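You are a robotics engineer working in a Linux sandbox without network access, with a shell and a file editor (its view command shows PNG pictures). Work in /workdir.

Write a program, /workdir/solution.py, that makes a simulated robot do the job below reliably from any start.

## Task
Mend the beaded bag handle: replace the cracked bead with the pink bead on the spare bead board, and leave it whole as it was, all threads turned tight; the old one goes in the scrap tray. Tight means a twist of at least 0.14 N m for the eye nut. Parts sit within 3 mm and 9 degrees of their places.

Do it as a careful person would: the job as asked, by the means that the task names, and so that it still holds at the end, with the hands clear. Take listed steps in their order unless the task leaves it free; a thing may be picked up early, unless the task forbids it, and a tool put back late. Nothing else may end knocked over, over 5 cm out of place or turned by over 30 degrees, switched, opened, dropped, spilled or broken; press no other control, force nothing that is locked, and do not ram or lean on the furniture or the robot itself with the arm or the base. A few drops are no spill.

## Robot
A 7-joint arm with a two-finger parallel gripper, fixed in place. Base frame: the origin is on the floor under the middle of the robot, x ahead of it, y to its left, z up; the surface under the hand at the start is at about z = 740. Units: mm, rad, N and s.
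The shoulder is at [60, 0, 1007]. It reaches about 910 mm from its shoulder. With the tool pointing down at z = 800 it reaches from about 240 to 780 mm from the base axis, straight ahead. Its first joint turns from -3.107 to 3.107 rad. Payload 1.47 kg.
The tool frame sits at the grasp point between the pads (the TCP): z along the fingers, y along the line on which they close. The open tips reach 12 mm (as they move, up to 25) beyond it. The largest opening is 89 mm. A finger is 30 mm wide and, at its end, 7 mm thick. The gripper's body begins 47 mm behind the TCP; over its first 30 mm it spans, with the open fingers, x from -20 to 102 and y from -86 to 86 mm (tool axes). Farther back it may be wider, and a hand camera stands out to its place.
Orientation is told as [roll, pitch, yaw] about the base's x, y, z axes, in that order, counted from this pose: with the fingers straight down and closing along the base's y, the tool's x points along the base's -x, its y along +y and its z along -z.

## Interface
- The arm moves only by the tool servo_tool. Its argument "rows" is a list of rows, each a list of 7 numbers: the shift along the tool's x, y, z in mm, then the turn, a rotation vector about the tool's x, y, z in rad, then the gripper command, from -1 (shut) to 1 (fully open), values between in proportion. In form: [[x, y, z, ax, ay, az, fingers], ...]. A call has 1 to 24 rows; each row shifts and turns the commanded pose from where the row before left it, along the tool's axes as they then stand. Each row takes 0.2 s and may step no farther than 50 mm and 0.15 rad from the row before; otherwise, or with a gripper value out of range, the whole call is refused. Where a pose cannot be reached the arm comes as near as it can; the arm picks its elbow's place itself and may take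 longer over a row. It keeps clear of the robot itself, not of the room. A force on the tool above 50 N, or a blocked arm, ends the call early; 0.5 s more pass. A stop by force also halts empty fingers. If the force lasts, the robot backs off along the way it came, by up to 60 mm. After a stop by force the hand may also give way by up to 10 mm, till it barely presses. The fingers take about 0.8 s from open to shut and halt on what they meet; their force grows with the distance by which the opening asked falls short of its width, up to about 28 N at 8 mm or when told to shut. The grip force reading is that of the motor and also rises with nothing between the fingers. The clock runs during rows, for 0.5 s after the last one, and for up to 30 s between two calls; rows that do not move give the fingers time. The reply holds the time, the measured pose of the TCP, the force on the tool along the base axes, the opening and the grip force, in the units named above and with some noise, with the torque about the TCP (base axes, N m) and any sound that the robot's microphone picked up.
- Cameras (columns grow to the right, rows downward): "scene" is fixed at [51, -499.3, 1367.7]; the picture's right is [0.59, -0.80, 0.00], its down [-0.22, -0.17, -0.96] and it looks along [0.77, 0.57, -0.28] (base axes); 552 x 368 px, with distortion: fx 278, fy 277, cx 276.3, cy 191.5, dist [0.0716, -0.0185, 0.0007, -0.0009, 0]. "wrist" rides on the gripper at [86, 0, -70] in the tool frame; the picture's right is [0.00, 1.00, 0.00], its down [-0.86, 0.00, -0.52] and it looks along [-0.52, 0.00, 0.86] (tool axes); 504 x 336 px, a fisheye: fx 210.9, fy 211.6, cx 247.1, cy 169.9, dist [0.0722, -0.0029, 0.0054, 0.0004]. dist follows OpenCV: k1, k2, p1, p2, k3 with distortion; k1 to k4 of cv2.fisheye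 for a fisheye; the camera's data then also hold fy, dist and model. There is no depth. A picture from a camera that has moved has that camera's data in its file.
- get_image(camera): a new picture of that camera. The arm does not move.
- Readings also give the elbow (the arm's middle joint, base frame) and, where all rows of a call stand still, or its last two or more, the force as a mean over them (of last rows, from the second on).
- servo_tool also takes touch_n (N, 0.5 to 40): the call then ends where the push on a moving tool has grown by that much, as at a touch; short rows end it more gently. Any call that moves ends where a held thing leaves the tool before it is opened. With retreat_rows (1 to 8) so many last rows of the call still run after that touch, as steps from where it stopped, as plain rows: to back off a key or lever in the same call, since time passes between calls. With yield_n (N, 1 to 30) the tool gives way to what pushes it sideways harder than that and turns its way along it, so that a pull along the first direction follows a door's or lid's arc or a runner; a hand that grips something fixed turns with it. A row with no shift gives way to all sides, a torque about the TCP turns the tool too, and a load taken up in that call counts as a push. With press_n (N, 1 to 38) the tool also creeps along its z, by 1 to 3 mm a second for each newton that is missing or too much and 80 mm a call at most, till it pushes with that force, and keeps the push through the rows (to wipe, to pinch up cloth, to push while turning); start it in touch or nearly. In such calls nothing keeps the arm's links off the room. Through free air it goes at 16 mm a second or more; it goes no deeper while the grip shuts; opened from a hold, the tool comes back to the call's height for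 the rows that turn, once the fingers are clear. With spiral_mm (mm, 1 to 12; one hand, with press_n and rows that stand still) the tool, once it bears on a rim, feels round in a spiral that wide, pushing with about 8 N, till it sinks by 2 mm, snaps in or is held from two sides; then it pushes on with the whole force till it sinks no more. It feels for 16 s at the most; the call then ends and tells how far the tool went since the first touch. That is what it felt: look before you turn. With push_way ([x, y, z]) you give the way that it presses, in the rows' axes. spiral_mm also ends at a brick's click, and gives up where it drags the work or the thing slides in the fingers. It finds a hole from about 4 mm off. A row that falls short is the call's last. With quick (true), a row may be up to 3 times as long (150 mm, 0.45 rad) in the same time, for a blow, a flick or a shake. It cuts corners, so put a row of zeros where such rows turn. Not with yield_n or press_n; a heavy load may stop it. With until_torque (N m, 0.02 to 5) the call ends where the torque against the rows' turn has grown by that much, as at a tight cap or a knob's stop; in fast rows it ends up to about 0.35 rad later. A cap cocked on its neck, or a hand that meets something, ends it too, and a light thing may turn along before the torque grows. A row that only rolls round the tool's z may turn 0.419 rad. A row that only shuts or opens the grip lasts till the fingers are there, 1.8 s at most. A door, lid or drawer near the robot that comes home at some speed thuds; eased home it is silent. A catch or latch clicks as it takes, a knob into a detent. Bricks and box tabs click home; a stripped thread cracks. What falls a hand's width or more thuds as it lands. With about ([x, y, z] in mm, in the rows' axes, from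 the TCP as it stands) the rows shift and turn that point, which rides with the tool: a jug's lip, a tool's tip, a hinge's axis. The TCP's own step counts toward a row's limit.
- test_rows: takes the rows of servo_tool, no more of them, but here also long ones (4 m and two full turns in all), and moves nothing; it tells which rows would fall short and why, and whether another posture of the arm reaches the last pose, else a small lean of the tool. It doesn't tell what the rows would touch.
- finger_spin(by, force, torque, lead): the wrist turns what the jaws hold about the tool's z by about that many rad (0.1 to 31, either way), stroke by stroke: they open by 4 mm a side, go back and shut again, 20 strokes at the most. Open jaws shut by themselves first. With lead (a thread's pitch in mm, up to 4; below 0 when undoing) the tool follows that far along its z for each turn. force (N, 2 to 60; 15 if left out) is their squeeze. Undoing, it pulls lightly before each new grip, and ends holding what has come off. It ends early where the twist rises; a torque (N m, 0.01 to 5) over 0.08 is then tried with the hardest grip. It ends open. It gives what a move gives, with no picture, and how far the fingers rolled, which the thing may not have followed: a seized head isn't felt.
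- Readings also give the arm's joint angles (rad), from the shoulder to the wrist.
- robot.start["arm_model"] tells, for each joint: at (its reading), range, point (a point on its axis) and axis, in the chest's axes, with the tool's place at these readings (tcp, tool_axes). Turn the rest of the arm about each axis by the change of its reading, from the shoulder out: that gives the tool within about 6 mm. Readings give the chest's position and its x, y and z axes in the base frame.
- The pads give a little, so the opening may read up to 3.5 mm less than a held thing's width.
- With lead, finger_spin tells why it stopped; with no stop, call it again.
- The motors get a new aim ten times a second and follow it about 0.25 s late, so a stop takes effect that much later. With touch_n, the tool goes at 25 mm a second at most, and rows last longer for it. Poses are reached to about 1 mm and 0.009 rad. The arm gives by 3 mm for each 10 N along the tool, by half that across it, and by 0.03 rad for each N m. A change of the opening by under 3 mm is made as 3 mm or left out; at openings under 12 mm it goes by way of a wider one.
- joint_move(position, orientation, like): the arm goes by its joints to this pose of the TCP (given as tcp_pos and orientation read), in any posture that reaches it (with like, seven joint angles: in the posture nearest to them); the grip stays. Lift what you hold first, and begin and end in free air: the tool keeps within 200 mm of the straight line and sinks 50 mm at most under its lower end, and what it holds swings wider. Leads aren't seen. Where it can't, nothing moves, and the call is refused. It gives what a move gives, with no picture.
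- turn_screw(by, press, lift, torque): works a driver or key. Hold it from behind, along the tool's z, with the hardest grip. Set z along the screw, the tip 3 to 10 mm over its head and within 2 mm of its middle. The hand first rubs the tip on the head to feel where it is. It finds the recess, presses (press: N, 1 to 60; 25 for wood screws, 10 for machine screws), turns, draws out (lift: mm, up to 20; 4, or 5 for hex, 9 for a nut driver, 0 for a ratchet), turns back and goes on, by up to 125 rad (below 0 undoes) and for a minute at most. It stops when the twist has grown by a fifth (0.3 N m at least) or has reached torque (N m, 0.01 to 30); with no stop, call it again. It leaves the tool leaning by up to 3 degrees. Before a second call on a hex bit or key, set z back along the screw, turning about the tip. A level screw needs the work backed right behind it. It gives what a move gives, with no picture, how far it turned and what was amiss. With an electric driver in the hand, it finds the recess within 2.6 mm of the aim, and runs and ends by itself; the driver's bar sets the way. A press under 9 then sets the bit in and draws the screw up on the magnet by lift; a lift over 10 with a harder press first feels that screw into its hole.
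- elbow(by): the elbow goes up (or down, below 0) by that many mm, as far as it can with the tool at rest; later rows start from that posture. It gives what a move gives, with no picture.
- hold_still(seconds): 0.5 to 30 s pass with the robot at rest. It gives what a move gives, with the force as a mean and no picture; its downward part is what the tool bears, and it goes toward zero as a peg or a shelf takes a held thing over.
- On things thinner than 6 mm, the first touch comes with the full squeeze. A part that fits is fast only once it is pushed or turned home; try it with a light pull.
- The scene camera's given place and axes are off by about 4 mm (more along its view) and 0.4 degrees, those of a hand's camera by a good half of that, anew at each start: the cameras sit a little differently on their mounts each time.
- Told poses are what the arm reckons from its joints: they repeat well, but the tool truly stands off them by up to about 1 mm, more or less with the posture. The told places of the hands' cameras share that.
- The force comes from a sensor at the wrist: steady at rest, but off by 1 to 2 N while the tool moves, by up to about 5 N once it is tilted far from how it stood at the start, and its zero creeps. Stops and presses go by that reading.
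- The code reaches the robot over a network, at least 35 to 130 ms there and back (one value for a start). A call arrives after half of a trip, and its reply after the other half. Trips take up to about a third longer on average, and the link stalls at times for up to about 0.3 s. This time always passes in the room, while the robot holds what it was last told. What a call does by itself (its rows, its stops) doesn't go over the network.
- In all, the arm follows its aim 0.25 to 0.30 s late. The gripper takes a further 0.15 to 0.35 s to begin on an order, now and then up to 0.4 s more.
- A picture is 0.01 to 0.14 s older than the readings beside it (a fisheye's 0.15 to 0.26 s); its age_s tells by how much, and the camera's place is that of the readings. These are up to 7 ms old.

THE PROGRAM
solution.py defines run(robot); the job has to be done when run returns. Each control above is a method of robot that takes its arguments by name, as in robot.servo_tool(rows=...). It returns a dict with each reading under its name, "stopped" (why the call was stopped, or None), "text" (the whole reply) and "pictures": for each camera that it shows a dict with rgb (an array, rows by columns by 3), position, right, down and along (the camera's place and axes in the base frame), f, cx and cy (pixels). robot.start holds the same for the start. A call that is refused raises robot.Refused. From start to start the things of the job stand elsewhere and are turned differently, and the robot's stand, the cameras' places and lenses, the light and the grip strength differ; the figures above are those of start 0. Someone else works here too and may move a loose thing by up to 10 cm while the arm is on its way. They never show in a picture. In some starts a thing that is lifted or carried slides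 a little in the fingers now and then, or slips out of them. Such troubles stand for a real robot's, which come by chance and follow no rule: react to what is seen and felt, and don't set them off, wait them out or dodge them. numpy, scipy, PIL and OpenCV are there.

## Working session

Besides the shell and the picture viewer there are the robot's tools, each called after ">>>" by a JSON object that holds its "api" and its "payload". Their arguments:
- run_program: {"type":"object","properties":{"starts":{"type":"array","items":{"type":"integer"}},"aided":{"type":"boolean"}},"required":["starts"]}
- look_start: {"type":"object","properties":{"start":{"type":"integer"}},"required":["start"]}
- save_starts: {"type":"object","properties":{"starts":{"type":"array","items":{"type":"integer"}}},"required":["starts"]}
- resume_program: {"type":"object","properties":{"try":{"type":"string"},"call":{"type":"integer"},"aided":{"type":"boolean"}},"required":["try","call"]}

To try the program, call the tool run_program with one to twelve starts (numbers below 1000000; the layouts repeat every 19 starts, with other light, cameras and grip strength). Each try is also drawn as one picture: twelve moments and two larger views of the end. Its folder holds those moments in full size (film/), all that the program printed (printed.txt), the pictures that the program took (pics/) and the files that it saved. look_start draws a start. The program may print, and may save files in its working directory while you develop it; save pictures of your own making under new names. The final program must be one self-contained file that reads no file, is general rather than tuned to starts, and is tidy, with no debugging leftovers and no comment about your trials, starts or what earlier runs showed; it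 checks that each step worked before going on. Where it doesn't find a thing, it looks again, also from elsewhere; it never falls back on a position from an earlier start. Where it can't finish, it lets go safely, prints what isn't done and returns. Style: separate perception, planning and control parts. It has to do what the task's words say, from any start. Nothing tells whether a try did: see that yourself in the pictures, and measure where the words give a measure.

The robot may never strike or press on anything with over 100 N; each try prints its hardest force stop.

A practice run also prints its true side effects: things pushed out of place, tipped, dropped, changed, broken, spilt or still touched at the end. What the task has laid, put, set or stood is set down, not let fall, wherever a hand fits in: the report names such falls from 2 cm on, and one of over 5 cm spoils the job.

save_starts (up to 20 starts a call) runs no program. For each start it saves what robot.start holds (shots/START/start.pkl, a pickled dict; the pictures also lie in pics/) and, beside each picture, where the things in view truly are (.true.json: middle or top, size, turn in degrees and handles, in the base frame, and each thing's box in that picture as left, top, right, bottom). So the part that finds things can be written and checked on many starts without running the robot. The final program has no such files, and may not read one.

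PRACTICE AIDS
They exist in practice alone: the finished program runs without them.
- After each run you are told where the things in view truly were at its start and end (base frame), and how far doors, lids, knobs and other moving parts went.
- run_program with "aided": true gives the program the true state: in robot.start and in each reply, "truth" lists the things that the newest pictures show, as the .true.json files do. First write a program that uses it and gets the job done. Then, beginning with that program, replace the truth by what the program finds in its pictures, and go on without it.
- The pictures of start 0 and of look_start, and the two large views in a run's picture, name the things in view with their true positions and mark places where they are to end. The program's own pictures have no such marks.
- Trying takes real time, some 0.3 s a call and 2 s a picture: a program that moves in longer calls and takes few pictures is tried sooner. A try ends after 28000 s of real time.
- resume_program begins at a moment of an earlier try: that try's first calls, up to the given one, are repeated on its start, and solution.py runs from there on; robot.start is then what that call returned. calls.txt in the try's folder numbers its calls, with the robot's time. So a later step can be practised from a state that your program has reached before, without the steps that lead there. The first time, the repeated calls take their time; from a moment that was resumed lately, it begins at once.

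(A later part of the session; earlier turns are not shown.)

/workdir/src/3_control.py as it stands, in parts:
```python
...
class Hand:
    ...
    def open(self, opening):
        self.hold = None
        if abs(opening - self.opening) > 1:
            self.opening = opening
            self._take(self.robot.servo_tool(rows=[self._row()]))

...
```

>>> {"api": "run_program", "payload": {"starts": [323,318,330,331], "aided": true}}

```text
start 323: the program ran to its end; ended at 814 s after 457 calls; force stops 0; side effects: none; picture: runs/029_start323/film.png
truly, at the start (base frame, mm): teal bead middle [650.0, 250.0, 789.0], turned -90.0 degrees; pink bead middle [742.0, 227.0, 752.0], turned 34.0 degrees; cream bead middle [650.0, 250.0, 848.0], turned -90.0 degrees; pink bead middle [650.0, 250.0, 885.0], turned -90.0 degrees; teal bead middle [650.0, 250.0, 907.0], turned -90.0 degrees; eye nut middle [650.0, 250.0, 935.0], turned -90.0 degrees; cracked bead middle [650.0, 250.0, 811.0], turned -90.0 degrees; scrap tray top [758.0, 93.0, 744.0], turned -176.0 degrees; blue bead middle [660.0, -40.0, 762.0], turned -90.0 degrees
truly, at the end (base frame, mm): teal bead middle [650.0, 251.0, 789.0], turned -91.0 degrees; pink bead middle [650.0, 250.0, 811.0], turned -65.0 degrees; cream bead middle [650.0, 250.0, 848.0], turned -95.0 degrees; spacer bead middle [650.0, 251.0, 868.0], turned -102.0 degrees; pink bead middle [650.0, 250.0, 885.0], turned -92.0 degrees; teal bead middle [650.0, 250.0, 907.0], turned -92.0 degrees; eye nut middle [650.0, 250.0, 935.0], turned -91.0 degrees; cracked bead middle [760.0, 94.0, 756.0], turned 13.0 degrees; scrap tray top [758.0, 93.0, 744.0], turned -176.0 degrees; handle rod middle [650.0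, 250.0, 839.0], turned -91.0 degrees; red bead middle [660.0, 80.0, 764.0], turned -90.0 degrees; spare bead board middle [660.0, 20.0, 751.0], turned -90.0 degrees
the eye nut is tight at 0.21 N m
the handle is mended

start 318: the program ran to its end; ended at 786 s after 456 calls; force stops 0; side effects: none; picture: runs/029_start318/film.png
truly, at the start (base frame, mm): teal bead middle [566.0, -424.0, 789.0], turned -135.0 degrees; pink bead middle [403.0, -504.0, 752.0], turned 151.0 degrees; cream bead middle [566.0, -424.0, 848.0], turned -135.0 degrees; pink bead middle [566.0, -424.0, 885.0], turned -135.0 degrees; teal bead middle [566.0, -424.0, 907.0], turned -135.0 degrees; eye nut middle [566.0, -424.0, 935.0], turned -135.0 degrees; cracked bead middle [566.0, -424.0, 811.0], turned -135.0 degrees; scrap tray top [508.0, -637.0, 744.0], turned 61.0 degrees
truly, at the end (base frame, mm): teal bead middle [566.0, -424.0, 789.0], turned -136.0 degrees; pink bead middle [566.0, -424.0, 811.0], turned 165.0 degrees; cream bead middle [566.0, -425.0, 848.0], turned -135.0 degrees; spacer bead middle [566.0, -424.0, 868.0], turned -149.0 degrees; pink bead middle [566.0, -424.0, 885.0], turned -137.0 degrees; teal bead middle [566.0, -424.0, 907.0], turned -148.0 degrees; eye nut middle [566.0, -424.0, 935.0], turned -138.0 degrees; cracked bead middle [509.0, -637.0, 756.0], turned -69.0 degrees; scrap tray top [508.0, -637.0, 744.0], turned 61.0 degrees; red bead middle [452.0, -552.0, 764.0], turned -135.0 degrees
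the eye nut is tight at 0.24 N m
the handle is mended

start 330: the program ran to its end; ended at 779 s after 459 calls; force stops 0; side effects: none; picture: runs/029_start330/film.png
truly, at the start (base frame, mm): teal bead middle [650.0, 250.0, 789.0], turned -90.0 degrees; pink bead middle [670.0, 151.0, 752.0], turned -32.0 degrees; cream bead middle [650.0, 250.0, 848.0], turned -90.0 degrees; pink bead middle [650.0, 250.0, 885.0], turned -90.0 degrees; teal bead middle [650.0, 250.0, 907.0], turned -90.0 degrees; eye nut middle [650.0, 250.0, 935.0], turned -90.0 degrees; cracked bead middle [650.0, 250.0, 811.0], turned -90.0 degrees; scrap tray top [770.0, 20.0, 744.0], turned -90.0 degrees
truly, at the end (base frame, mm): teal bead middle [650.0, 250.0, 789.0], turned -91.0 degrees; pink bead middle [650.0, 250.0, 811.0], turned -36.0 degrees; cream bead middle [650.0, 250.0, 848.0], turned -91.0 degrees; spacer bead middle [650.0, 250.0, 868.0], turned -102.0 degrees; pink bead middle [650.0, 250.0, 885.0], turned -92.0 degrees; teal bead middle [650.0, 250.0, 907.0], turned -92.0 degrees; eye nut middle [650.0, 250.0, 935.0], turned -92.0 degrees; cracked bead middle [771.0, 21.0, 756.0], turned -109.0 degrees; scrap tray top [770.0, 20.0, 744.0], turned -90.0 degrees; red bead middle [660.0, 80.0, 764.0], turned -90.0 degrees; spare bead board middle [660.0, 20.0, 751.0], turned -90.0 degrees
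the eye nut is tight at 0.25 N m
the handle is mended

start 331: the program ran to its end; ended at 775 s after 457 calls; force stops 0; side effects: none; picture: runs/029_start331/film.png
truly, at the start (base frame, mm): teal bead middle [550.0, 250.0, 789.0], turned -90.0 degrees; pink bead middle [651.0, 184.0, 752.0], turned -153.0 degrees; cream bead middle [550.0, 250.0, 848.0], turned -90.0 degrees; pink bead middle [550.0, 250.0, 885.0], turned -90.0 degrees; teal bead middle [550.0, 250.0, 907.0], turned -90.0 degrees; eye nut middle [550.0, 250.0, 935.0], turned -90.0 degrees; cracked bead middle [550.0, 250.0, 811.0], turned -90.0 degrees; scrap tray top [670.0, 20.0, 744.0], turned -90.0 degrees; red bead middle [560.0, 80.0, 764.0], turned -90.0 degrees
truly, at the end (base frame, mm): teal bead middle [550.0, 250.0, 789.0], turned -91.0 degrees; pink bead middle [550.0, 250.0, 811.0], turned 122.0 degrees; cream bead middle [550.0, 250.0, 848.0], turned -94.0 degrees; pink bead middle [550.0, 250.0, 885.0], turned -79.0 degrees; teal bead middle [550.0, 251.0, 907.0], turned -91.0 degrees; eye nut middle [550.0, 250.0, 935.0], turned -86.0 degrees; cracked bead middle [672.0, 20.0, 756.0], turned -112.0 degrees; scrap tray top [670.0, 20.0, 744.0], turned -90.0 degrees; red bead middle [560.0, 80.0, 764.0], turned -90.0 degrees; spare bead board middle [560.0, 20.0, 751.0], turned -90.0 degrees; blue bead middle [560.0, -40.0, 762.0], turned -90.0 degrees
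the eye nut is tight at 0.21 N m
the handle is mended
```

```bash
cd /workdir && python3 - <<'EOF'
import glob,json,cv2,numpy as np
fs=sorted(glob.glob('runs/028_start323/pics/*_wrist.json'))
ims=[]
for f in fs:
    n=int(f.split('/')[-1][:3]); 
    if 205<n<330:
        d=json.load(open(f)); print(n,np.round(d['position']),np.round(d['along'],2),np.round(d['right'],2))
        im=cv2.imread(f[:-4]+'png'); im=np.clip(255*(im/np.percentile(im,99.5))**0.75,0,255).astype(np.uint8); cv2.putText(im,str(n),(3,20),0,0.7,(0,255,255),2); ims.append(im)
ims=ims[:12]
while len(ims)%4: ims.append(ims[0]*0)
cv2.imwrite('/tmp/a.png',cv2.resize(np.vstack([np.hstack(ims[i:i+4]) for i in range(0,len(ims),4)]),None,fx=0.85,fy=0.85))
EOF
```

```text
219 [ 754.   95. 1140.] [-0.26  0.09 -0.96] [-0.32 -0.95 -0.  ]
225 [ 650.  249. 1085.] [ 0.24 -0.12 -0.96] [-0.42 -0.91  0.01]
244 [759.  94. 932.] [ 0.24 -0.12 -0.96] [-0.46 -0.89  0.  ]
249 [ 754.   92. 1138.] [-0.26  0.09 -0.96] [-0.32 -0.95 -0.  ]
256 [733. 230. 928.] [ 0.07  0.26 -0.96] [ 0.97 -0.26 -0.  ]
259 [741. 226. 927.] [ 0.07  0.26 -0.96] [ 0.96 -0.27 -0.  ]
264 [740. 227. 883.] [ 0.07  0.26 -0.96] [ 0.96 -0.27 -0.  ]
275 [ 668.  199. 1139.] [-0.27  0.05 -0.96] [-0.15 -0.99 -0.  ]
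281 [726. 207. 928.] [ 0.13  0.24 -0.96] [ 0.88 -0.47 -0.  ]
304 [550. 112. 928.] [ 0.23 -0.15 -0.96] [-0.56 -0.83 -0.  ]
310 [545. 116. 883.] [ 0.25 -0.1  -0.96] [-0.38 -0.92 -0.  ]
320 [ 537.  119. 1139.] [-0.27  0.07 -0.96] [-0.23 -0.97 -0.  ]
326 [523. 104. 928.] [ 0.22 -0.15 -0.96] [-0.57 -0.82  0.  ]
```

View /tmp/a.png

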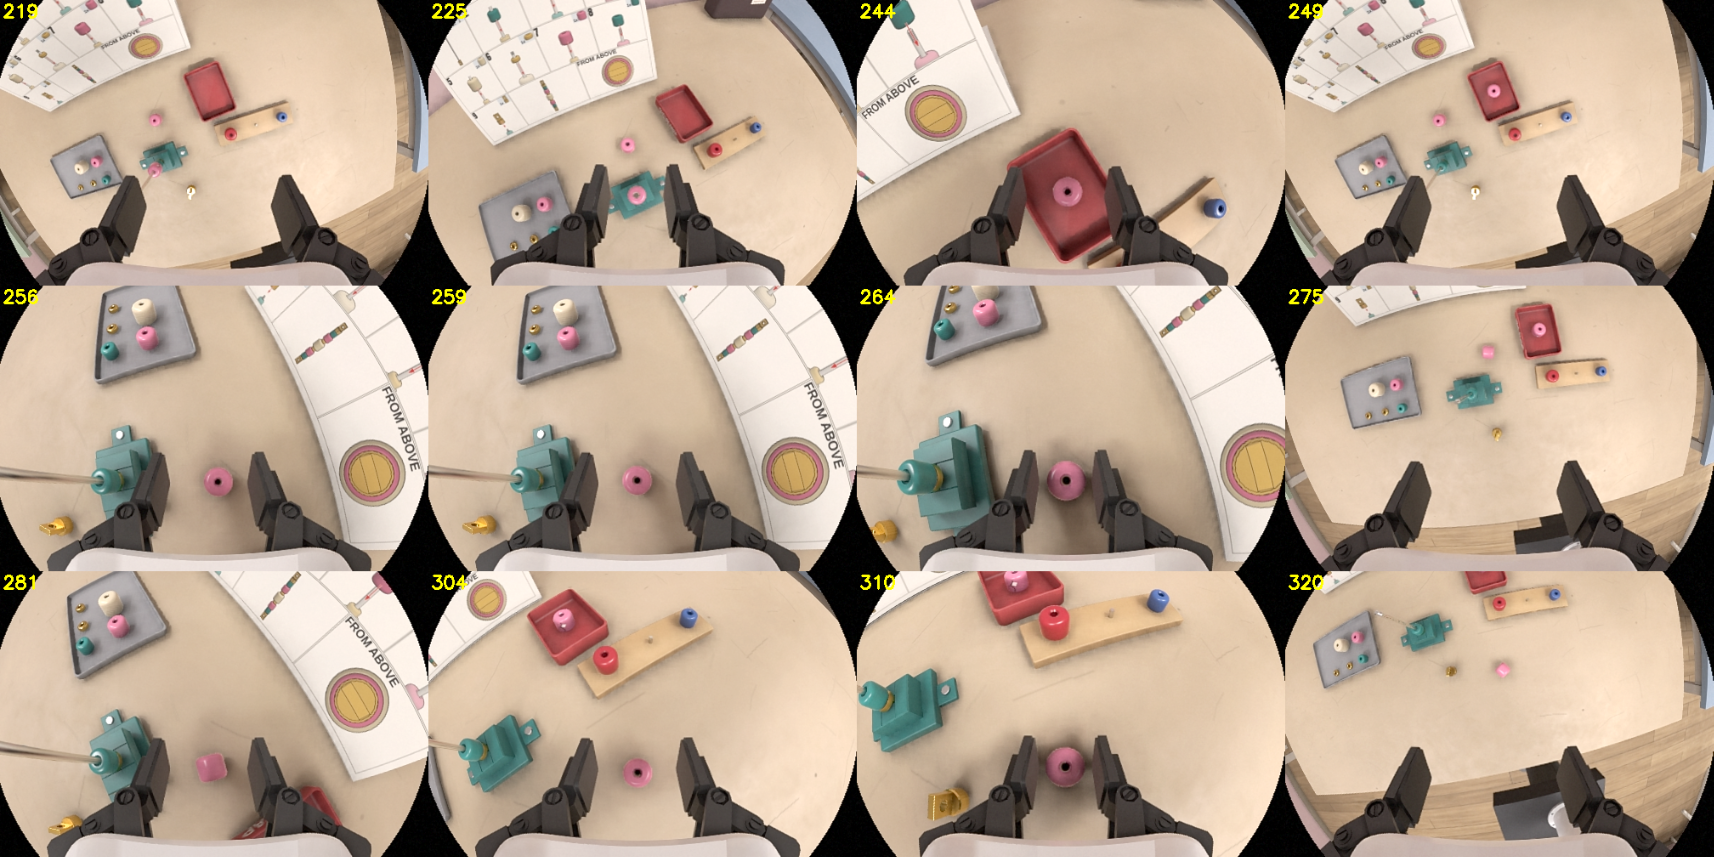

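```bash
cd /workdir && dev/build.sh && cmp solution.py dev/solution_028.py && echo same && wc -l solution.py && ls runs | tail -30 && cat dev/build.sh
```

```text
1873 solution.py
same
1873 solution.py
026_start297
026_start299
027_start304
027_start305
027_start306
027_start307
027_start308
027_start309
027_start310
027_start311
027_start312
027_start313
027_start314
027_start315
028_start316
028_start317
028_start318
028_start319
028_start320
028_start321
028_start322
028_start323
028_start324
028_start325
028_start326
028_start327
029_start318
029_start323
029_start330
029_start331
#!/bin/bash
# usage: build.sh [debug] [extra files]
cd /workdir
cat src/[0-9]_*.py > solution.py
if [ "$1" = debug ]; then shift; cat dev/debug_tail.py "$@" >> solution.py; fi
python3 -m py_compile solution.py && wc -l solution.py
```

```bash
cd /workdir && cat src/0_head.py && sed -n 1,420p src/1_perception.py
```

```text
"""Mend the beaded bag handle.

The handle stands upright in a jig. The program unscrews its eye nut, parks the beads that sit
above the cracked one, sets the cracked bead in the scrap tray, threads the spare and the parked
beads back on in their old order, and tightens the nut.

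Beads are pinched with the lower corner of the leaning fingers. The rod then passes in front of
the hand, and the wrist camera looks straight down the bead's hole.

Units are mm, rad, N and N m, in the base frame unless a name says otherwise.
"""
import itertools
import math
from contextlib import suppress
from dataclasses import dataclass, replace

import cv2
import numpy as np
from scipy.optimize import minimize
from scipy.spatial.transform import Rotation


# ======================================================================================
# The things of the job, and the hand
# ======================================================================================

@dataclass(frozen=True)
class Kind:
    """A round part of the handle. For the eye nut this is its body, without the eye."""
    name: str
    colour: str
    radius: float
    height: float
    bevel: float


TEAL = Kind("teal bead", "teal", 11.0, 20.0, 3.0)
PINK = Kind("pink bead", "pink", 13.5, 24.0, 4.0)
CREAM = Kind("cream bead", "cream", 16.0, 32.0, 5.0)
SPACER = Kind("spacer bead", "gold", 9.0, 9.0, 3.0)
BLUE = Kind("blue bead", "blue", 11.0, 20.0, 3.0)
NUT = Kind("eye nut", "gold", 11.0, 15.0, 1.0)

BEAD_ORDER = (TEAL, PINK, SPACER, CREAM, SPACER, PINK, TEAL)   # from the foot up, as on the leaflet
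HOLE_RADIUS = 3.9
ROD_RADIUS = 3.0
NUT_HEIGHT = 36.0
EYE_WIDTH, EYE_THICKNESS = 20.0, 6.0
THREAD_PITCH = 1.0
THREAD_LEAD_IN = 4.0          # the nut slips this far over the rod before its thread bites

ROUGH_TABLE_Z = 740.0         # refined by touch
FIRST_BEAD_LEVEL = 39.0       # these three are heights above the table
ROD_TIP_LEVEL = 187.0
HANDLE_TOP_LEVEL = 213.0


@dataclass(frozen=True)
class Shape:
    """A flat thing on the table, made of centred blocks (length, width, height)."""
    colours: tuple
    blocks: tuple
    floor: float = None       # height of the inner floor, for a tray


JIG = Shape(("teal",), ((80, 60, 16), (120, 22, 10), (50, 40, 36)))
BEAD_TRAY = Shape(("grey",), ((220, 140, 12),), floor=4.0)
SCRAP_TRAY = Shape(("red",), ((110, 80, 25),), floor=4.0)
BOARD = Shape(("wood", "red", "blue"), ((180, 50, 12),))
TRAY_WALL = 4.0
BOARD_PEG_SPACING = 60.0


UPRIGHT, LYING, INVERTED = "upright", "lying", "inverted"      # only the nut can stand inverted


@dataclass(eq=False)
class Part:
    """One part and where it was last known to be."""
    kind: Kind
    name: str
    xy: np.ndarray = None     # its middle; None while it is on the rod or in the hand
    floor: float = None       # height of what it rests on
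    stance: str = UPRIGHT
    angle: float = 0.0        # lying: the way from its foot to its top; upright nut: its eye's plane

    def rest_as(self, other):
        self.xy, self.floor, self.stance, self.angle = other.xy, other.floor, other.stance, other.angle


@dataclass(frozen=True, eq=False)
class Footprint:
    """A Shape at a place on the table."""
    shape: Shape
    xy: np.ndarray
    yaw: float

    def to_base(self, local):
        return self.xy + np.asarray(local, float) @ plane_turn(self.yaw).T

    def depth(self, xy, block=0):
        """How far points lie inside the outline of a block (below 0: outside)."""
        local = (np.asarray(xy, float) - self.xy) @ plane_turn(self.yaw)
        return (np.array(self.shape.blocks[block][:2]) / 2 - np.abs(local)).min(axis=-1)


UP = np.array([0.0, 0.0, 1.0])
FULL_GAP = 88.8
PAD_INSET = 1.0                                    # a pad ends this far inside its finger's outline
FINGER_TIP = 24.8                                  # beyond the TCP, with the fingers on a bead
CAMERA = np.array([86.0, 0.0, -70.0])              # these four are points in the tool frame
REAR_CORNER = np.array([-15.0, 0.0, FINGER_TIP])
FRONT_CORNER = np.array([15.0, 0.0, FINGER_TIP])
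TIP_MIDDLE = np.array([0.0, 0.0, FINGER_TIP])
LEAN = math.atan2(CAMERA[0] - REAR_CORNER[0], REAR_CORNER[2] - CAMERA[2])   # camera above REAR_CORNER
FINGERS_DOWN = np.diag([-1.0, 1.0, -1.0])


def wrap(angle):
    return (angle + math.pi) % (2 * math.pi) - math.pi


def bearing(xy):
    return math.atan2(xy[1], xy[0])


def direction(angle):
    return np.array([math.cos(angle), math.sin(angle)])


def plane_turn(angle):
    return np.column_stack([direction(angle), direction(angle + math.pi / 2)])


def at(xy, z):
    """Points of the plane, raised to height z."""
    xy = np.asarray(xy, float)
    return np.concatenate([xy, np.full(xy.shape[:-1] + (1,), float(z))], axis=-1)


def distance_to(places, xy):
    """How far a point of the plane is from the nearest of some places."""
    return np.linalg.norm(np.reshape(places, (-1, 2)) - xy, axis=1).min(initial=math.inf)


def circle(radius, count=24):
    angles = np.linspace(0, 2 * math.pi, count, endpoint=False)
    return radius * np.column_stack([np.cos(angles), np.sin(angles)])


def grid(half_x, half_y, step):
    """Points that fill a centred rectangle, its edges included."""
    xs, ys = (np.linspace(-half, half, 1 + math.ceil(2 * half / step)) for half in (half_x, half_y))
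    return np.stack(np.meshgrid(xs, ys), axis=-1).reshape(-1, 2)


def tool_axes(orientation):
    return Rotation.from_euler("xyz", orientation).as_matrix() @ FINGERS_DOWN


def tip_reach(gap):
    """How far the finger tips reach beyond the TCP; they swing on links 55 mm long."""
    return math.sqrt(55.0 ** 2 - (gap / 2 - 8.9) ** 2) - 30.04


def hand_boxes(gap):
    """The hand as boxes (low corner, high corner) in the tool frame."""
    tip, side = tip_reach(gap), gap / 2
    finger = [((-15, side, tip - 56), (15, side + 7, tip)),
              ((-8, side, tip - 56), (8, side + 13, tip - 16)),
              ((-15, side, tip - 62), (15, side + 20, tip - 33)),
              ((-15, 0, -95), (15, min(side + 50, 86), tip - 55))]
    mirrored = [((low[0], -high[1], low[2]), (high[0], -low[1], high[2])) for low, high in finger]
    body = [((-28, -56, -85), (28, 56, -42)),
            ((-38, -56, -150), (38, 56, -85)),
            ((-58, -16, -118), (-28, 16, -75)),
            ((-42, -56, -295), (42, 56, -150)),
            ((36, -16, -125), (113, 16, -61))]     # the camera on its stalk comes last
    return np.array(finger + mirrored + body, float)


# ======================================================================================
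# Perception
# ======================================================================================

# Hue (degrees), hue tolerance and saturation range of the log colour ratios, taken
# relative to the table top so that the light's and the camera's cast drop out.
COLOURS = {
    "pink": (39, 12, 0.25, 9.0),
    "red": (13, 12, 0.35, 9.0),
    "teal": (170, 20, 0.22, 9.0),
    "gold": (-75, 20, 0.28, 9.0),
    "blue": (122, 15, 0.40, 9.0),
    "grey": (121, 24, 0.11, 0.34),
    "wood": (-63, 24, 0.06, 0.26),
    "cream": (0, 180, 0.0, 0.08),      # the table's own tint
}


@dataclass(frozen=True, eq=False)
class Camera:
    """The wrist camera's place and axes in the tool frame, and the tint it gives the table top."""
    place: np.ndarray
    axes: np.ndarray
    tint: np.ndarray = None

    @classmethod
    def as_told(cls, picture, readings):
        to_tool = tool_axes(readings["orientation"]).T
        return cls(to_tool @ (np.array(picture["position"]) - readings["tcp_pos"]),
                   to_tool @ np.column_stack([picture["right"], picture["down"], picture["along"]]))


class View:
    """One wrist picture: its geometry, its colours and which pixels the hand leaves free."""

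    def __init__(self, camera, picture, readings):
        self.picture = picture
        self.tcp = np.array(readings["tcp_pos"], float)
        self.tool = tool_axes(readings["orientation"])
        self.gap = readings["finger_gap"]
        self.eye = self.tcp + self.tool @ camera.place
        self.axes = self.tool @ camera.axes
        smooth = cv2.GaussianBlur(picture["rgb"].astype(np.float32), (0, 0), 0.7)
        logs = np.log(smooth + 6.0)
        self.light = logs.mean(axis=2)
        self.glare = (smooth[..., :2].min(axis=2) > 240).astype(np.float32)
        self.free = self._free_pixels()
        ratios = np.dstack([logs[..., 0] - logs[..., 1], logs[..., 2] - logs[..., 1]])
        self.tint = self._commonest(ratios) if camera.tint is None else camera.tint
        self.chroma = (ratios - self.tint).astype(np.float32)
        self.looks = np.dstack([self.chroma, 0.4 * self.light])

    def project(self, points):
        x, y, z = np.moveaxis((np.asarray(points, float) - self.eye) @ self.axes, -1, 0)
        off_axis = np.hypot(x, y) + 1e-9
        theta = np.arctan2(off_axis, z)
        scale = theta * np.polyval([*self.picture["dist"][3::-1], 1.0], theta ** 2) / off_axis
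        return np.stack([self.picture["cx"] + self.picture["f"] * scale * x,
                         self.picture["cy"] + self.picture["fy"] * scale * y], axis=-1)

    @staticmethod
    def read(image, pixels):
        """An image's values at sub-pixel places; 0 outside it."""
        maps = np.ascontiguousarray(pixels, np.float32).reshape(-1, pixels.shape[-2], 2)
        values = cv2.remap(image, maps, None, cv2.INTER_LINEAR)
        return values.reshape(pixels.shape[:-1] + image.shape[2:])

    def sample(self, image, points):
        return self.read(image, self.project(points))

    def mask(self, *colours):
        a, b = self.chroma[..., 0], self.chroma[..., 1]
        hue, saturation = np.degrees(np.arctan2(b, a)), np.hypot(a, b)
        found = np.zeros(hue.shape, bool)
        for colour in colours:
            middle, tolerance, least, most = COLOURS[colour]
            found |= ((np.abs((hue - middle + 180) % 360 - 180) <= tolerance)
                      & (saturation >= least) & (saturation <= most))
        return found.astype(np.float32)

    def cue(self, kind):
        """An image that is higher on a resting part than beside it. Cream is told from the table as paler."""
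        return 5 * self.light if kind is CREAM else self.mask(kind.colour)

    def hide(self, points):
        """Leave out the pixels that a convex body covers."""
        self._cover(self.free, points)

    def _cover(self, image, points):
        hull = cv2.convexHull(np.round(self.project(points)).astype(np.int32))
        cv2.fillConvexPoly(image, hull, 0.0)

    def _free_pixels(self):
        rows, columns = np.indices(self.light.shape)
        from_middle = np.hypot(columns - self.picture["cx"], rows - self.picture["cy"])
        free = (from_middle < 1.13 * self.picture["f"]).astype(np.float32)
        corners = np.indices((2, 2, 2)).reshape(3, -1).T
        for low, high in hand_boxes(self.gap)[:9]:
            self._cover(free, self.tcp + (low + corners * (high - low)) @ self.tool.T)
        return cv2.erode(free, np.ones((3, 3)))

    def _commonest(self, ratios):
        """The commonest tint in the picture, which is that of the table top."""
        values = ratios[self.free > 0][::7]
        tint = np.median(values, axis=0)
        for window in (0.12, 0.06, 0.04, 0.03):
            near = values[np.linalg.norm(values - tint, axis=1) < window]
            if len(near):
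                tint = np.median(near, axis=0)
        return tint


class Plan:
    """A view laid flat on a level plane: a square map around a point."""

    def __init__(self, view, middle, half_size, z, cell):
        steps = np.arange(-half_size, half_size + cell / 2, cell)
        self.cell = cell
        self.xy = np.asarray(middle) + np.stack(np.meshgrid(steps, steps), axis=-1)
        self.pixels = view.project(at(self.xy, z))
        self.seen = (view.read(view.free, self.pixels) > 0.5).astype(np.float32)

    def offsets(self, reach):
        count = math.ceil(reach / self.cell)
        steps = np.arange(-count, count + 1) * self.cell
        return np.stack(np.meshgrid(steps, steps), axis=-1)

    def mean(self, image, region, least_seen=0.6):
        """An image's mean over a region centred on each cell, and the share of it in sight."""
        kernel = (region / region.sum()).astype(np.float32)
        total, share = (cv2.filter2D(layer, -1, kernel, borderType=cv2.BORDER_CONSTANT)
                        for layer in (View.read(image, self.pixels) * self.seen, self.seen))
        return total / np.maximum(share, least_seen), share

    def rimmed(self, image, radius):
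        """How clearly an edge in an image runs all around each cell, at about that radius (0 to 1)."""
        steps = cv2.morphologyEx(View.read(image, self.pixels), cv2.MORPH_GRADIENT, np.ones((3, 3))) * self.seen
        edges = cv2.dilate(np.clip(steps / 0.15 - 0.25, 0, 1), np.ones((3, 3)))
        around = [np.roll(edges, cells, axis=(0, 1)) for cells in np.round(circle(radius / self.cell)).astype(int)]
        return np.percentile(around, 20, axis=0)


def find_mount_error(views):
    """How far the camera sits from where the views assume it (tool frame), from the pads' edges."""
    along = np.linspace(0.1, 0.9, 12)[:, None]

    def edge_sharpness(view):
        tip = tip_reach(view.gap) - PAD_INSET
        points, outward = [], []
        for y in (view.gap / 2, -view.gap / 2):
            corner = np.array([REAR_CORNER[0] + PAD_INSET, y, tip])
            for edge, normal in (([28.0, 0, 0], [0, 0, 1.0]), ([0, 0, -25.0], [-1.0, 0, 0])):
                points.append(corner + along * edge)
                outward.append(np.tile(normal, (len(along), 1)))
        points, outward = np.vstack(points), np.vstack(outward)
        brightness = np.exp(view.light - np.median(view.light[view.free > 0]))

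        def pixels(local):
            return view.project(view.tcp + local @ view.tool.T)

        tangents = np.gradient(pixels(points).reshape(4, -1, 2), axis=1).reshape(-1, 2)
        normals = tangents[:, ::-1] * [1, -1] / np.linalg.norm(tangents, axis=1, keepdims=True)
        normals *= np.sign(((pixels(points + outward) - pixels(points)) * normals).sum(axis=1))[:, None]

        def score(errors):
            edge = pixels(points - np.asarray(errors)[..., None, :])
            return (view.read(brightness, edge + normals) - view.read(brightness, edge - normals)).mean(axis=-1)

        return score

    scores = [edge_sharpness(view) for view in views]
    coarse = (np.indices((15, 15, 15)).reshape(3, -1).T - 7) * 0.9
    first = coarse[np.argmax(sum(score(coarse) for score in scores))]
    simplex = first + np.vstack([np.zeros(3), 0.6 * np.eye(3)])
    return minimize(lambda error: -sum(score(error) for score in scores), first, method="Nelder-Mead",
                    options={"initial_simplex": simplex, "xatol": 0.03, "fatol": 1.0}).x


def find_shape(view, shape, table_z, near, reach, least_score=0.5):
    """The Footprint of a flat thing within reach of a point, or None."""
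    length, _, height = shape.blocks[0]
    size = max(block[0] for block in shape.blocks) / 2 + 20
    mask = view.mask(*shape.colours)

    def best(middle, within, cell, yaws):
        plan = Plan(view, middle, within + size, table_z + 0.75 * height, cell)
        offsets = plan.offsets(math.hypot(size, shape.blocks[0][1] / 2 + 12))
        allowed = np.linalg.norm(plan.xy - middle, axis=-1) <= within
        results = []
        for yaw in yaws:
            placed = Footprint(shape, np.zeros(2), yaw)
            depth = np.max([placed.depth(offsets, i) for i in range(len(shape.blocks))], axis=0)
            body = np.clip(depth / cell + 0.5, 0, 1)
            border = np.clip(14 / cell - np.abs(depth) / cell, 0, 1)
            whole, _ = plan.mean(mask, body, least_seen=0.35)
            inside, _ = plan.mean(mask, border * body)
            outside, share = plan.mean(mask, border * (1 - body), least_seen=0.3)
            score = ((inside + whole) / 2 - outside) * allowed * (share > 0.3)
            cell_index = np.unravel_index(np.argmax(score), score.shape)
            results.append((score[cell_index], Footprint(shape, plan.xy[cell_index], yaw)))
        return max(results, key=lambda result: result[0])

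    _, rough = best(np.asarray(near, float), reach, 4.0, np.radians(np.arange(0, 180, 6)))
    score, fine = best(rough.xy, 7.0, max(1.0, length / 120), rough.yaw + np.radians(np.arange(-5, 6)))
    return fine if score >= least_score else None


def find_board(view, table_z, near, reach):
    """The spare bead board, which is told from other wood by the blue bead on it."""
    for xy in find_candidates(view, BLUE, table_z + BOARD.blocks[0][2], near, reach):
        board = find_shape(view, BOARD, table_z, xy, BOARD_PEG_SPACING + 15, least_score=0.3)
        if board is not None:
            return board
    return None


def find_bare_table(view, table_z, near, reach):
    """Places with nothing but table top for some way around them."""
    plan = Plan(view, near, reach, table_z, 5.0)
    bare, _ = plan.mean(view.mask("cream"), (np.linalg.norm(plan.offsets(50), axis=-1) <= 50) * 1.0, least_seen=1.0)
    return plan.xy[::4, ::4][bare[::4, ::4] > 0.95]


def find_paper(view, table_z, near, reach, bead_tray):
    """Obstacle points for the leaflet: a wide, pale area that is taken to rise from its edge."""
    plan = Plan(view, near, reach, table_z, 8.0)
    pale = view.read(view.mask("grey"), plan.pixels) * plan.seen > 0.5
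    if bead_tray is not None:
        pale &= bead_tray.depth(plan.xy) < -25
    pale = cv2.morphologyEx(pale.astype(np.uint8), cv2.MORPH_OPEN, np.ones((4, 4)))
    pale = cv2.morphologyEx(pale, cv2.MORPH_CLOSE, np.ones((15, 15)))
    inward = cv2.distanceTransform(pale, cv2.DIST_L2, 3) * plan.cell
    return np.column_stack([plan.xy[pale > 0], table_z + np.minimum(2 * inward[pale > 0], 265)])


def find_candidates(view, kind, floor, near, reach):
    """Places within reach of a point that look like a part of this kind, the likeliest first."""
    plan = Plan(view, near, reach + 30, floor + kind.height / 2, 2.0)
    distance = np.linalg.norm(plan.offsets(kind.radius + 12), axis=-1)
    disc = (distance <= kind.radius - 1) * 1.0
    ring = ((distance >= kind.radius + 4) & (distance <= kind.radius + 11)) * 1.0
    mask = view.mask(kind.colour)
    filled, share = plan.mean(mask, disc)
    score = filled - plan.mean(mask, ring, least_seen=0.3)[0]
    if kind is CREAM:                  # on the table it stands out by its rim alone
        score = np.maximum(score, plan.rimmed(view.light, kind.radius) * filled * (filled > 0.6))
    distance = np.linalg.norm(plan.xy - near, axis=-1)
    score *= (share > 0.5) & (distance <= reach)
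    ranks = score - distance / 1500
    places = []
    while len(places) < 6:
        cell_index = np.unravel_index(np.argmax(np.where(score > 0.25, ranks, -9)), score.shape)
        if score[cell_index] <= 0.25:
            break
        places.append(plan.xy[cell_index])
        score[np.linalg.norm(plan.xy - places[-1], axis=-1) < 1.6 * kind.radius] = 0
    return places


def part_frame(part):
    """A resting part's foot (the middle of its lower face) and the way from there to its top."""
    if part.stance == UPRIGHT:
        return at(part.xy, part.floor), UP
    if part.stance == INVERTED:
        return at(part.xy, part.floor + NUT_HEIGHT), -UP
    axis = at(direction(part.angle), 0)
    return at(part.xy, part.floor + part.kind.radius) - axis * part.kind.height / 2, axis


def ring_around(middle, axis, radius):
    first = np.cross(axis, [0.3, 0.5, 0.81])
    first /= np.linalg.norm(first)
    return middle + circle(radius) @ np.array([first, np.cross(axis, first)])


def body_points(kind, foot, axis):
    """Points on a part's surface whose hull is its outline."""
    profile = [(level, kind.radius - inset)
               for rise, inset in ((0, kind.bevel), (0.3 * kind.bevel, 0.3 * kind.bevel), (kind.bevel, 0))
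               for level in (rise, kind.height - rise)]
    return np.vstack([ring_around(foot + level * axis, axis, radius) for level, radius in profile])


def whole_points(kind, foot, axis):
    """The same, and for the nut the room that its eye may take."""
    levels = np.linspace(kind.height, NUT_HEIGHT, 4) if kind is NUT else []
    return np.vstack([body_points(kind, foot, axis)]
                     + [ring_around(foot + level * axis, axis, EYE_WIDTH / 2) for level in levels])


class Outline:
    """The outline of a convex body in a view, scored for small level shifts of the body."""

    def __init__(self, view, points, count=40):
        self.view = view
        hull = cv2.convexHull(view.project(points).astype(np.float32))[:, 0].astype(float)
        closed = np.vstack([hull, hull[:1]])
        run = np.r_[0, np.cumsum(np.linalg.norm(np.diff(closed, axis=0), axis=1))]
        places = np.linspace(0, run[-1], count, endpoint=False)
        self.pixels = np.column_stack([np.interp(places, run, closed[:, i]) for i in (0, 1)])
        tangents = np.roll(self.pixels, -1, axis=0) - np.roll(self.pixels, 1, axis=0)
        normals = tangents[:, ::-1] * [1, -1] / (np.linalg.norm(tangents, axis=1, keepdims=True) + 1e-9)
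        self.normals = normals * np.sign(((self.pixels - self.pixels.mean(axis=0)) * normals).sum())
        middle = points.mean(axis=0)
        self.per_mm = view.project(middle + np.eye(3)[:2]) - view.project(middle)

    def _across(self, image, shifts, half_width):
        pixels = self.pixels + (shifts @ self.per_mm)[:, None, :]
        step = half_width * self.normals
        seen = self.view.read(self.view.free, pixels)
        weights = seen / np.maximum(seen.sum(axis=1, keepdims=True), 0.5 * seen.shape[1])
        return self.view.read(image, pixels - step) - self.view.read(image, pixels + step), weights

    def sharpness(self, shifts):
        """How clear an edge runs all along the outline."""
        change, weights = self._across(self.view.looks, shifts, 1.0)
        return (np.log1p(np.linalg.norm(change, axis=-1) / 0.1) * weights).sum(axis=1)

    def contrast(self, image, shifts, half_width=2.0):
        """How much higher an image is just inside the outline than just outside."""
        change, weights = self._across(image, shifts, half_width)
        return (np.clip(change, -1, 1) * weights).sum(axis=1)

    def least_contrast(self, image):
        """The contrast that is seen to hold along two thirds of the outline."""
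        change, weights = self._across(image, np.zeros((1, 2)), 2.0)
        return float(np.percentile(change * (weights > 0), 33))


def hole_outline(view, kind, foot, axis):
    """The outline of the bead's hole on the face that is turned to the camera, if one is."""
    for face, normal in ((foot + kind.height * axis, axis), (foot, -axis)):
        sight = view.eye - face
        if kind is not NUT and sight @ normal > 0.3 * np.linalg.norm(sight):
            return Outline(view, ring_around(face, axis, HOLE_RADIUS), 16)
    return None


def best_shift(score, reach):
    """The level shift within reach that scores highest, and that score."""
    shift = np.zeros(2)
    for half, step in ((reach, 0.7), (0.8, 0.16)):
        shifts = shift + grid(half, half, step)
        scores = score(shifts)
        shift = shifts[np.argmax(scores)]
    return shift, float(scores.max())


def fit_body(views, cues, kind, foot, axis, reach):
    """Slide a part's model until it matches the views; gives the level shift and the match."""
    models = [(Outline(view, body_points(kind, foot, axis)), hole_outline(view, kind, foot, axis), cue)
              for view, cue in zip(views, cues)]

    def score(shifts):
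        return np.mean([outline.sharpness(shifts) + 0.5 * outline.contrast(cue, shifts)
                        + (0 if hole is None else 0.5 * hole.sharpness(shifts))
                        for outline, hole, cue in models], axis=0)

    return best_shift(score, reach)


def fit_part(views, part, reach, angles=None):
    """The part's best place (and angle, out of the given ones), and how well it matches there."""
    cues = [view.cue(part.kind) for view in views]
    results = []
    for angle in [part.angle] if angles is None else angles:
        trial = replace(part, angle=angle)
        shift, match = fit_body(views, cues, part.kind, *part_frame(trial), reach)
        results.append((replace(trial, xy=part.xy + shift), match))
    return max(results, key=lambda result: result[1])


def fit_lying(views, part):
    rough, _ = fit_part(views, replace(part, stance=LYING), 12.0, np.radians(np.arange(0, 180, 10)))
    fine, match = fit_part(views, rough, 2.0, rough.angle + np.radians(np.arange(-8, 9, 2)))
    if part.kind is NUT:               # its eye is at the end where the gold runs on
        beyond = (grid(6.0, 8.0, 2.0) + [NUT.height / 2 + 9, 0]) @ plane_turn(fine.angle).T
        ahead, behind = (views[0].sample(views[0].mask("gold"), at(fine.xy + side * beyond, fine.floor + NUT.radius))
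                         for side in (1, -1))
        fine.angle += math.pi * (behind.sum() > ahead.sum())
    return fine, match


def upper_face(part):
    """The middle of a standing part's upper face."""
    return at(part.xy, part.floor + (NUT_HEIGHT if part.stance == INVERTED else part.kind.height))


def colour_share(view, part):
    """The share of a part's upper side that shows its colour."""
    kind = part.kind
    if part.stance == LYING:
        across = grid(0.35 * kind.height, 0.6 * kind.radius, 2.0) @ plane_turn(part.angle).T
        points = at(part.xy + across, part.floor + 1.8 * kind.radius)
    else:
        radii = np.linspace(HOLE_RADIUS + 1.5, kind.radius - 1.5, 3)
        points = np.vstack([ring_around(upper_face(part), UP, radius) for radius in radii])
    seen = view.sample(view.free, points)
    coloured = np.maximum(view.mask(kind.colour), view.glare if kind.colour == "gold" else 0)
    return float((view.sample(coloured, points) * seen).sum() / max(seen.sum(), 10))


def hole_darkness(view, part):
    """How much darker the middle of a standing part is than the face around it."""
    hole, face = (view.sample(view.light, ring_around(upper_face(part), UP, radius))
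                  for radius in (1.5, HOLE_RADIUS + 2.5))
    return float(np.median(face) - np.median(hole))


def find_eye_angle(view, xy, foot_z):
    """The way the nut's eye runs, from the straight edges that cross its top as seen from above."""
    angles = np.radians(np.arange(180))
    along, across = np.meshgrid(np.arange(-7, 7.1, 0.5), np.arange(-5.5, 5.6, 0.5))
    points = [xy + np.dstack([along, across]) @ plane_turn(angle).T for angle in angles]
    profiles = view.sample(view.light, at(points, foot_z + NUT_HEIGHT)).mean(axis=2)
    return float(angles[np.argmax((np.diff(profiles, axis=1) ** 2).sum(axis=1))])


def fit_rod_tip(view, xy, tip_z):
    """The middle of the rod's tip as seen from above, and how clear its edge is."""
```

```bash
cd /workdir && sed -n 420,700p src/1_perception.py
```

```text
    """The middle of the rod's tip as seen from above, and how clear its edge is."""
    outline = Outline(view, at(xy + circle(ROD_RADIUS), tip_z - 1.0), 24)
    shift, match = best_shift(outline.sharpness, 2.5)
    return xy + shift, match


def fit_any_stance(view, trial):
    results = [fit_lying([view], trial)]
    for stance in (UPRIGHT, INVERTED) if trial.kind is NUT else (UPRIGHT,):
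        standing, match = fit_part([view], replace(trial, stance=stance), 9.0)
        if trial.kind is NUT and stance == UPRIGHT:
            standing.angle = find_eye_angle(view, standing.xy, standing.floor)
        else:
            match += float(np.clip(hole_darkness(view, standing) - 0.5, -0.5, 0.3))
        results.append((standing, match))
    return max(results, key=lambda result: result[1])


def recognise(view, trial):
    """The part near a trial place, standing or lying, as seen from above; None if it is not there."""
    best, match = fit_any_stance(view, trial)
    if trial.kind in (NUT, SPACER):    # both are brass, and the spacer's small outline fits either quite well
        _, rival = fit_any_stance(view, replace(best, kind=SPACER if trial.kind is NUT else NUT))
        if match - rival < (-0.6 if trial.kind is NUT else 0.6):
            return None
    if trial.kind is CREAM:            # faint on the table, but paler than what is around it on every side
        match += min(2 * Outline(view, body_points(CREAM, *part_frame(best))).least_contrast(view.light), 0.4) - 0.1
    return best if match > 1.1 and colour_share(view, best) > (0.7 if trial.kind is CREAM else 0.5) else None


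def crack_strength(view, xy, level):
    """How strongly thin dark lines mark the side of a pink bead that faces the camera."""
    arcs, rises = np.meshgrid(np.arange(-13, 13.1, 0.5), np.arange(7, 18.1, 0.5))
    angles = bearing(view.eye[:2] - xy) + arcs / PINK.radius
    points = np.dstack([xy[0] + PINK.radius * np.cos(angles), xy[1] + PINK.radius * np.sin(angles), level + rises])
    side = view.sample(view.light, points)
    side = np.minimum(side, cv2.morphologyEx(side, cv2.MORPH_OPEN, np.ones((7, 7))) + 0.05)   # no highlights
    lines = cv2.morphologyEx(side, cv2.MORPH_BLACKHAT, np.ones((9, 9)), borderType=cv2.BORDER_REPLICATE)
    return float(np.percentile(lines, 95))
```

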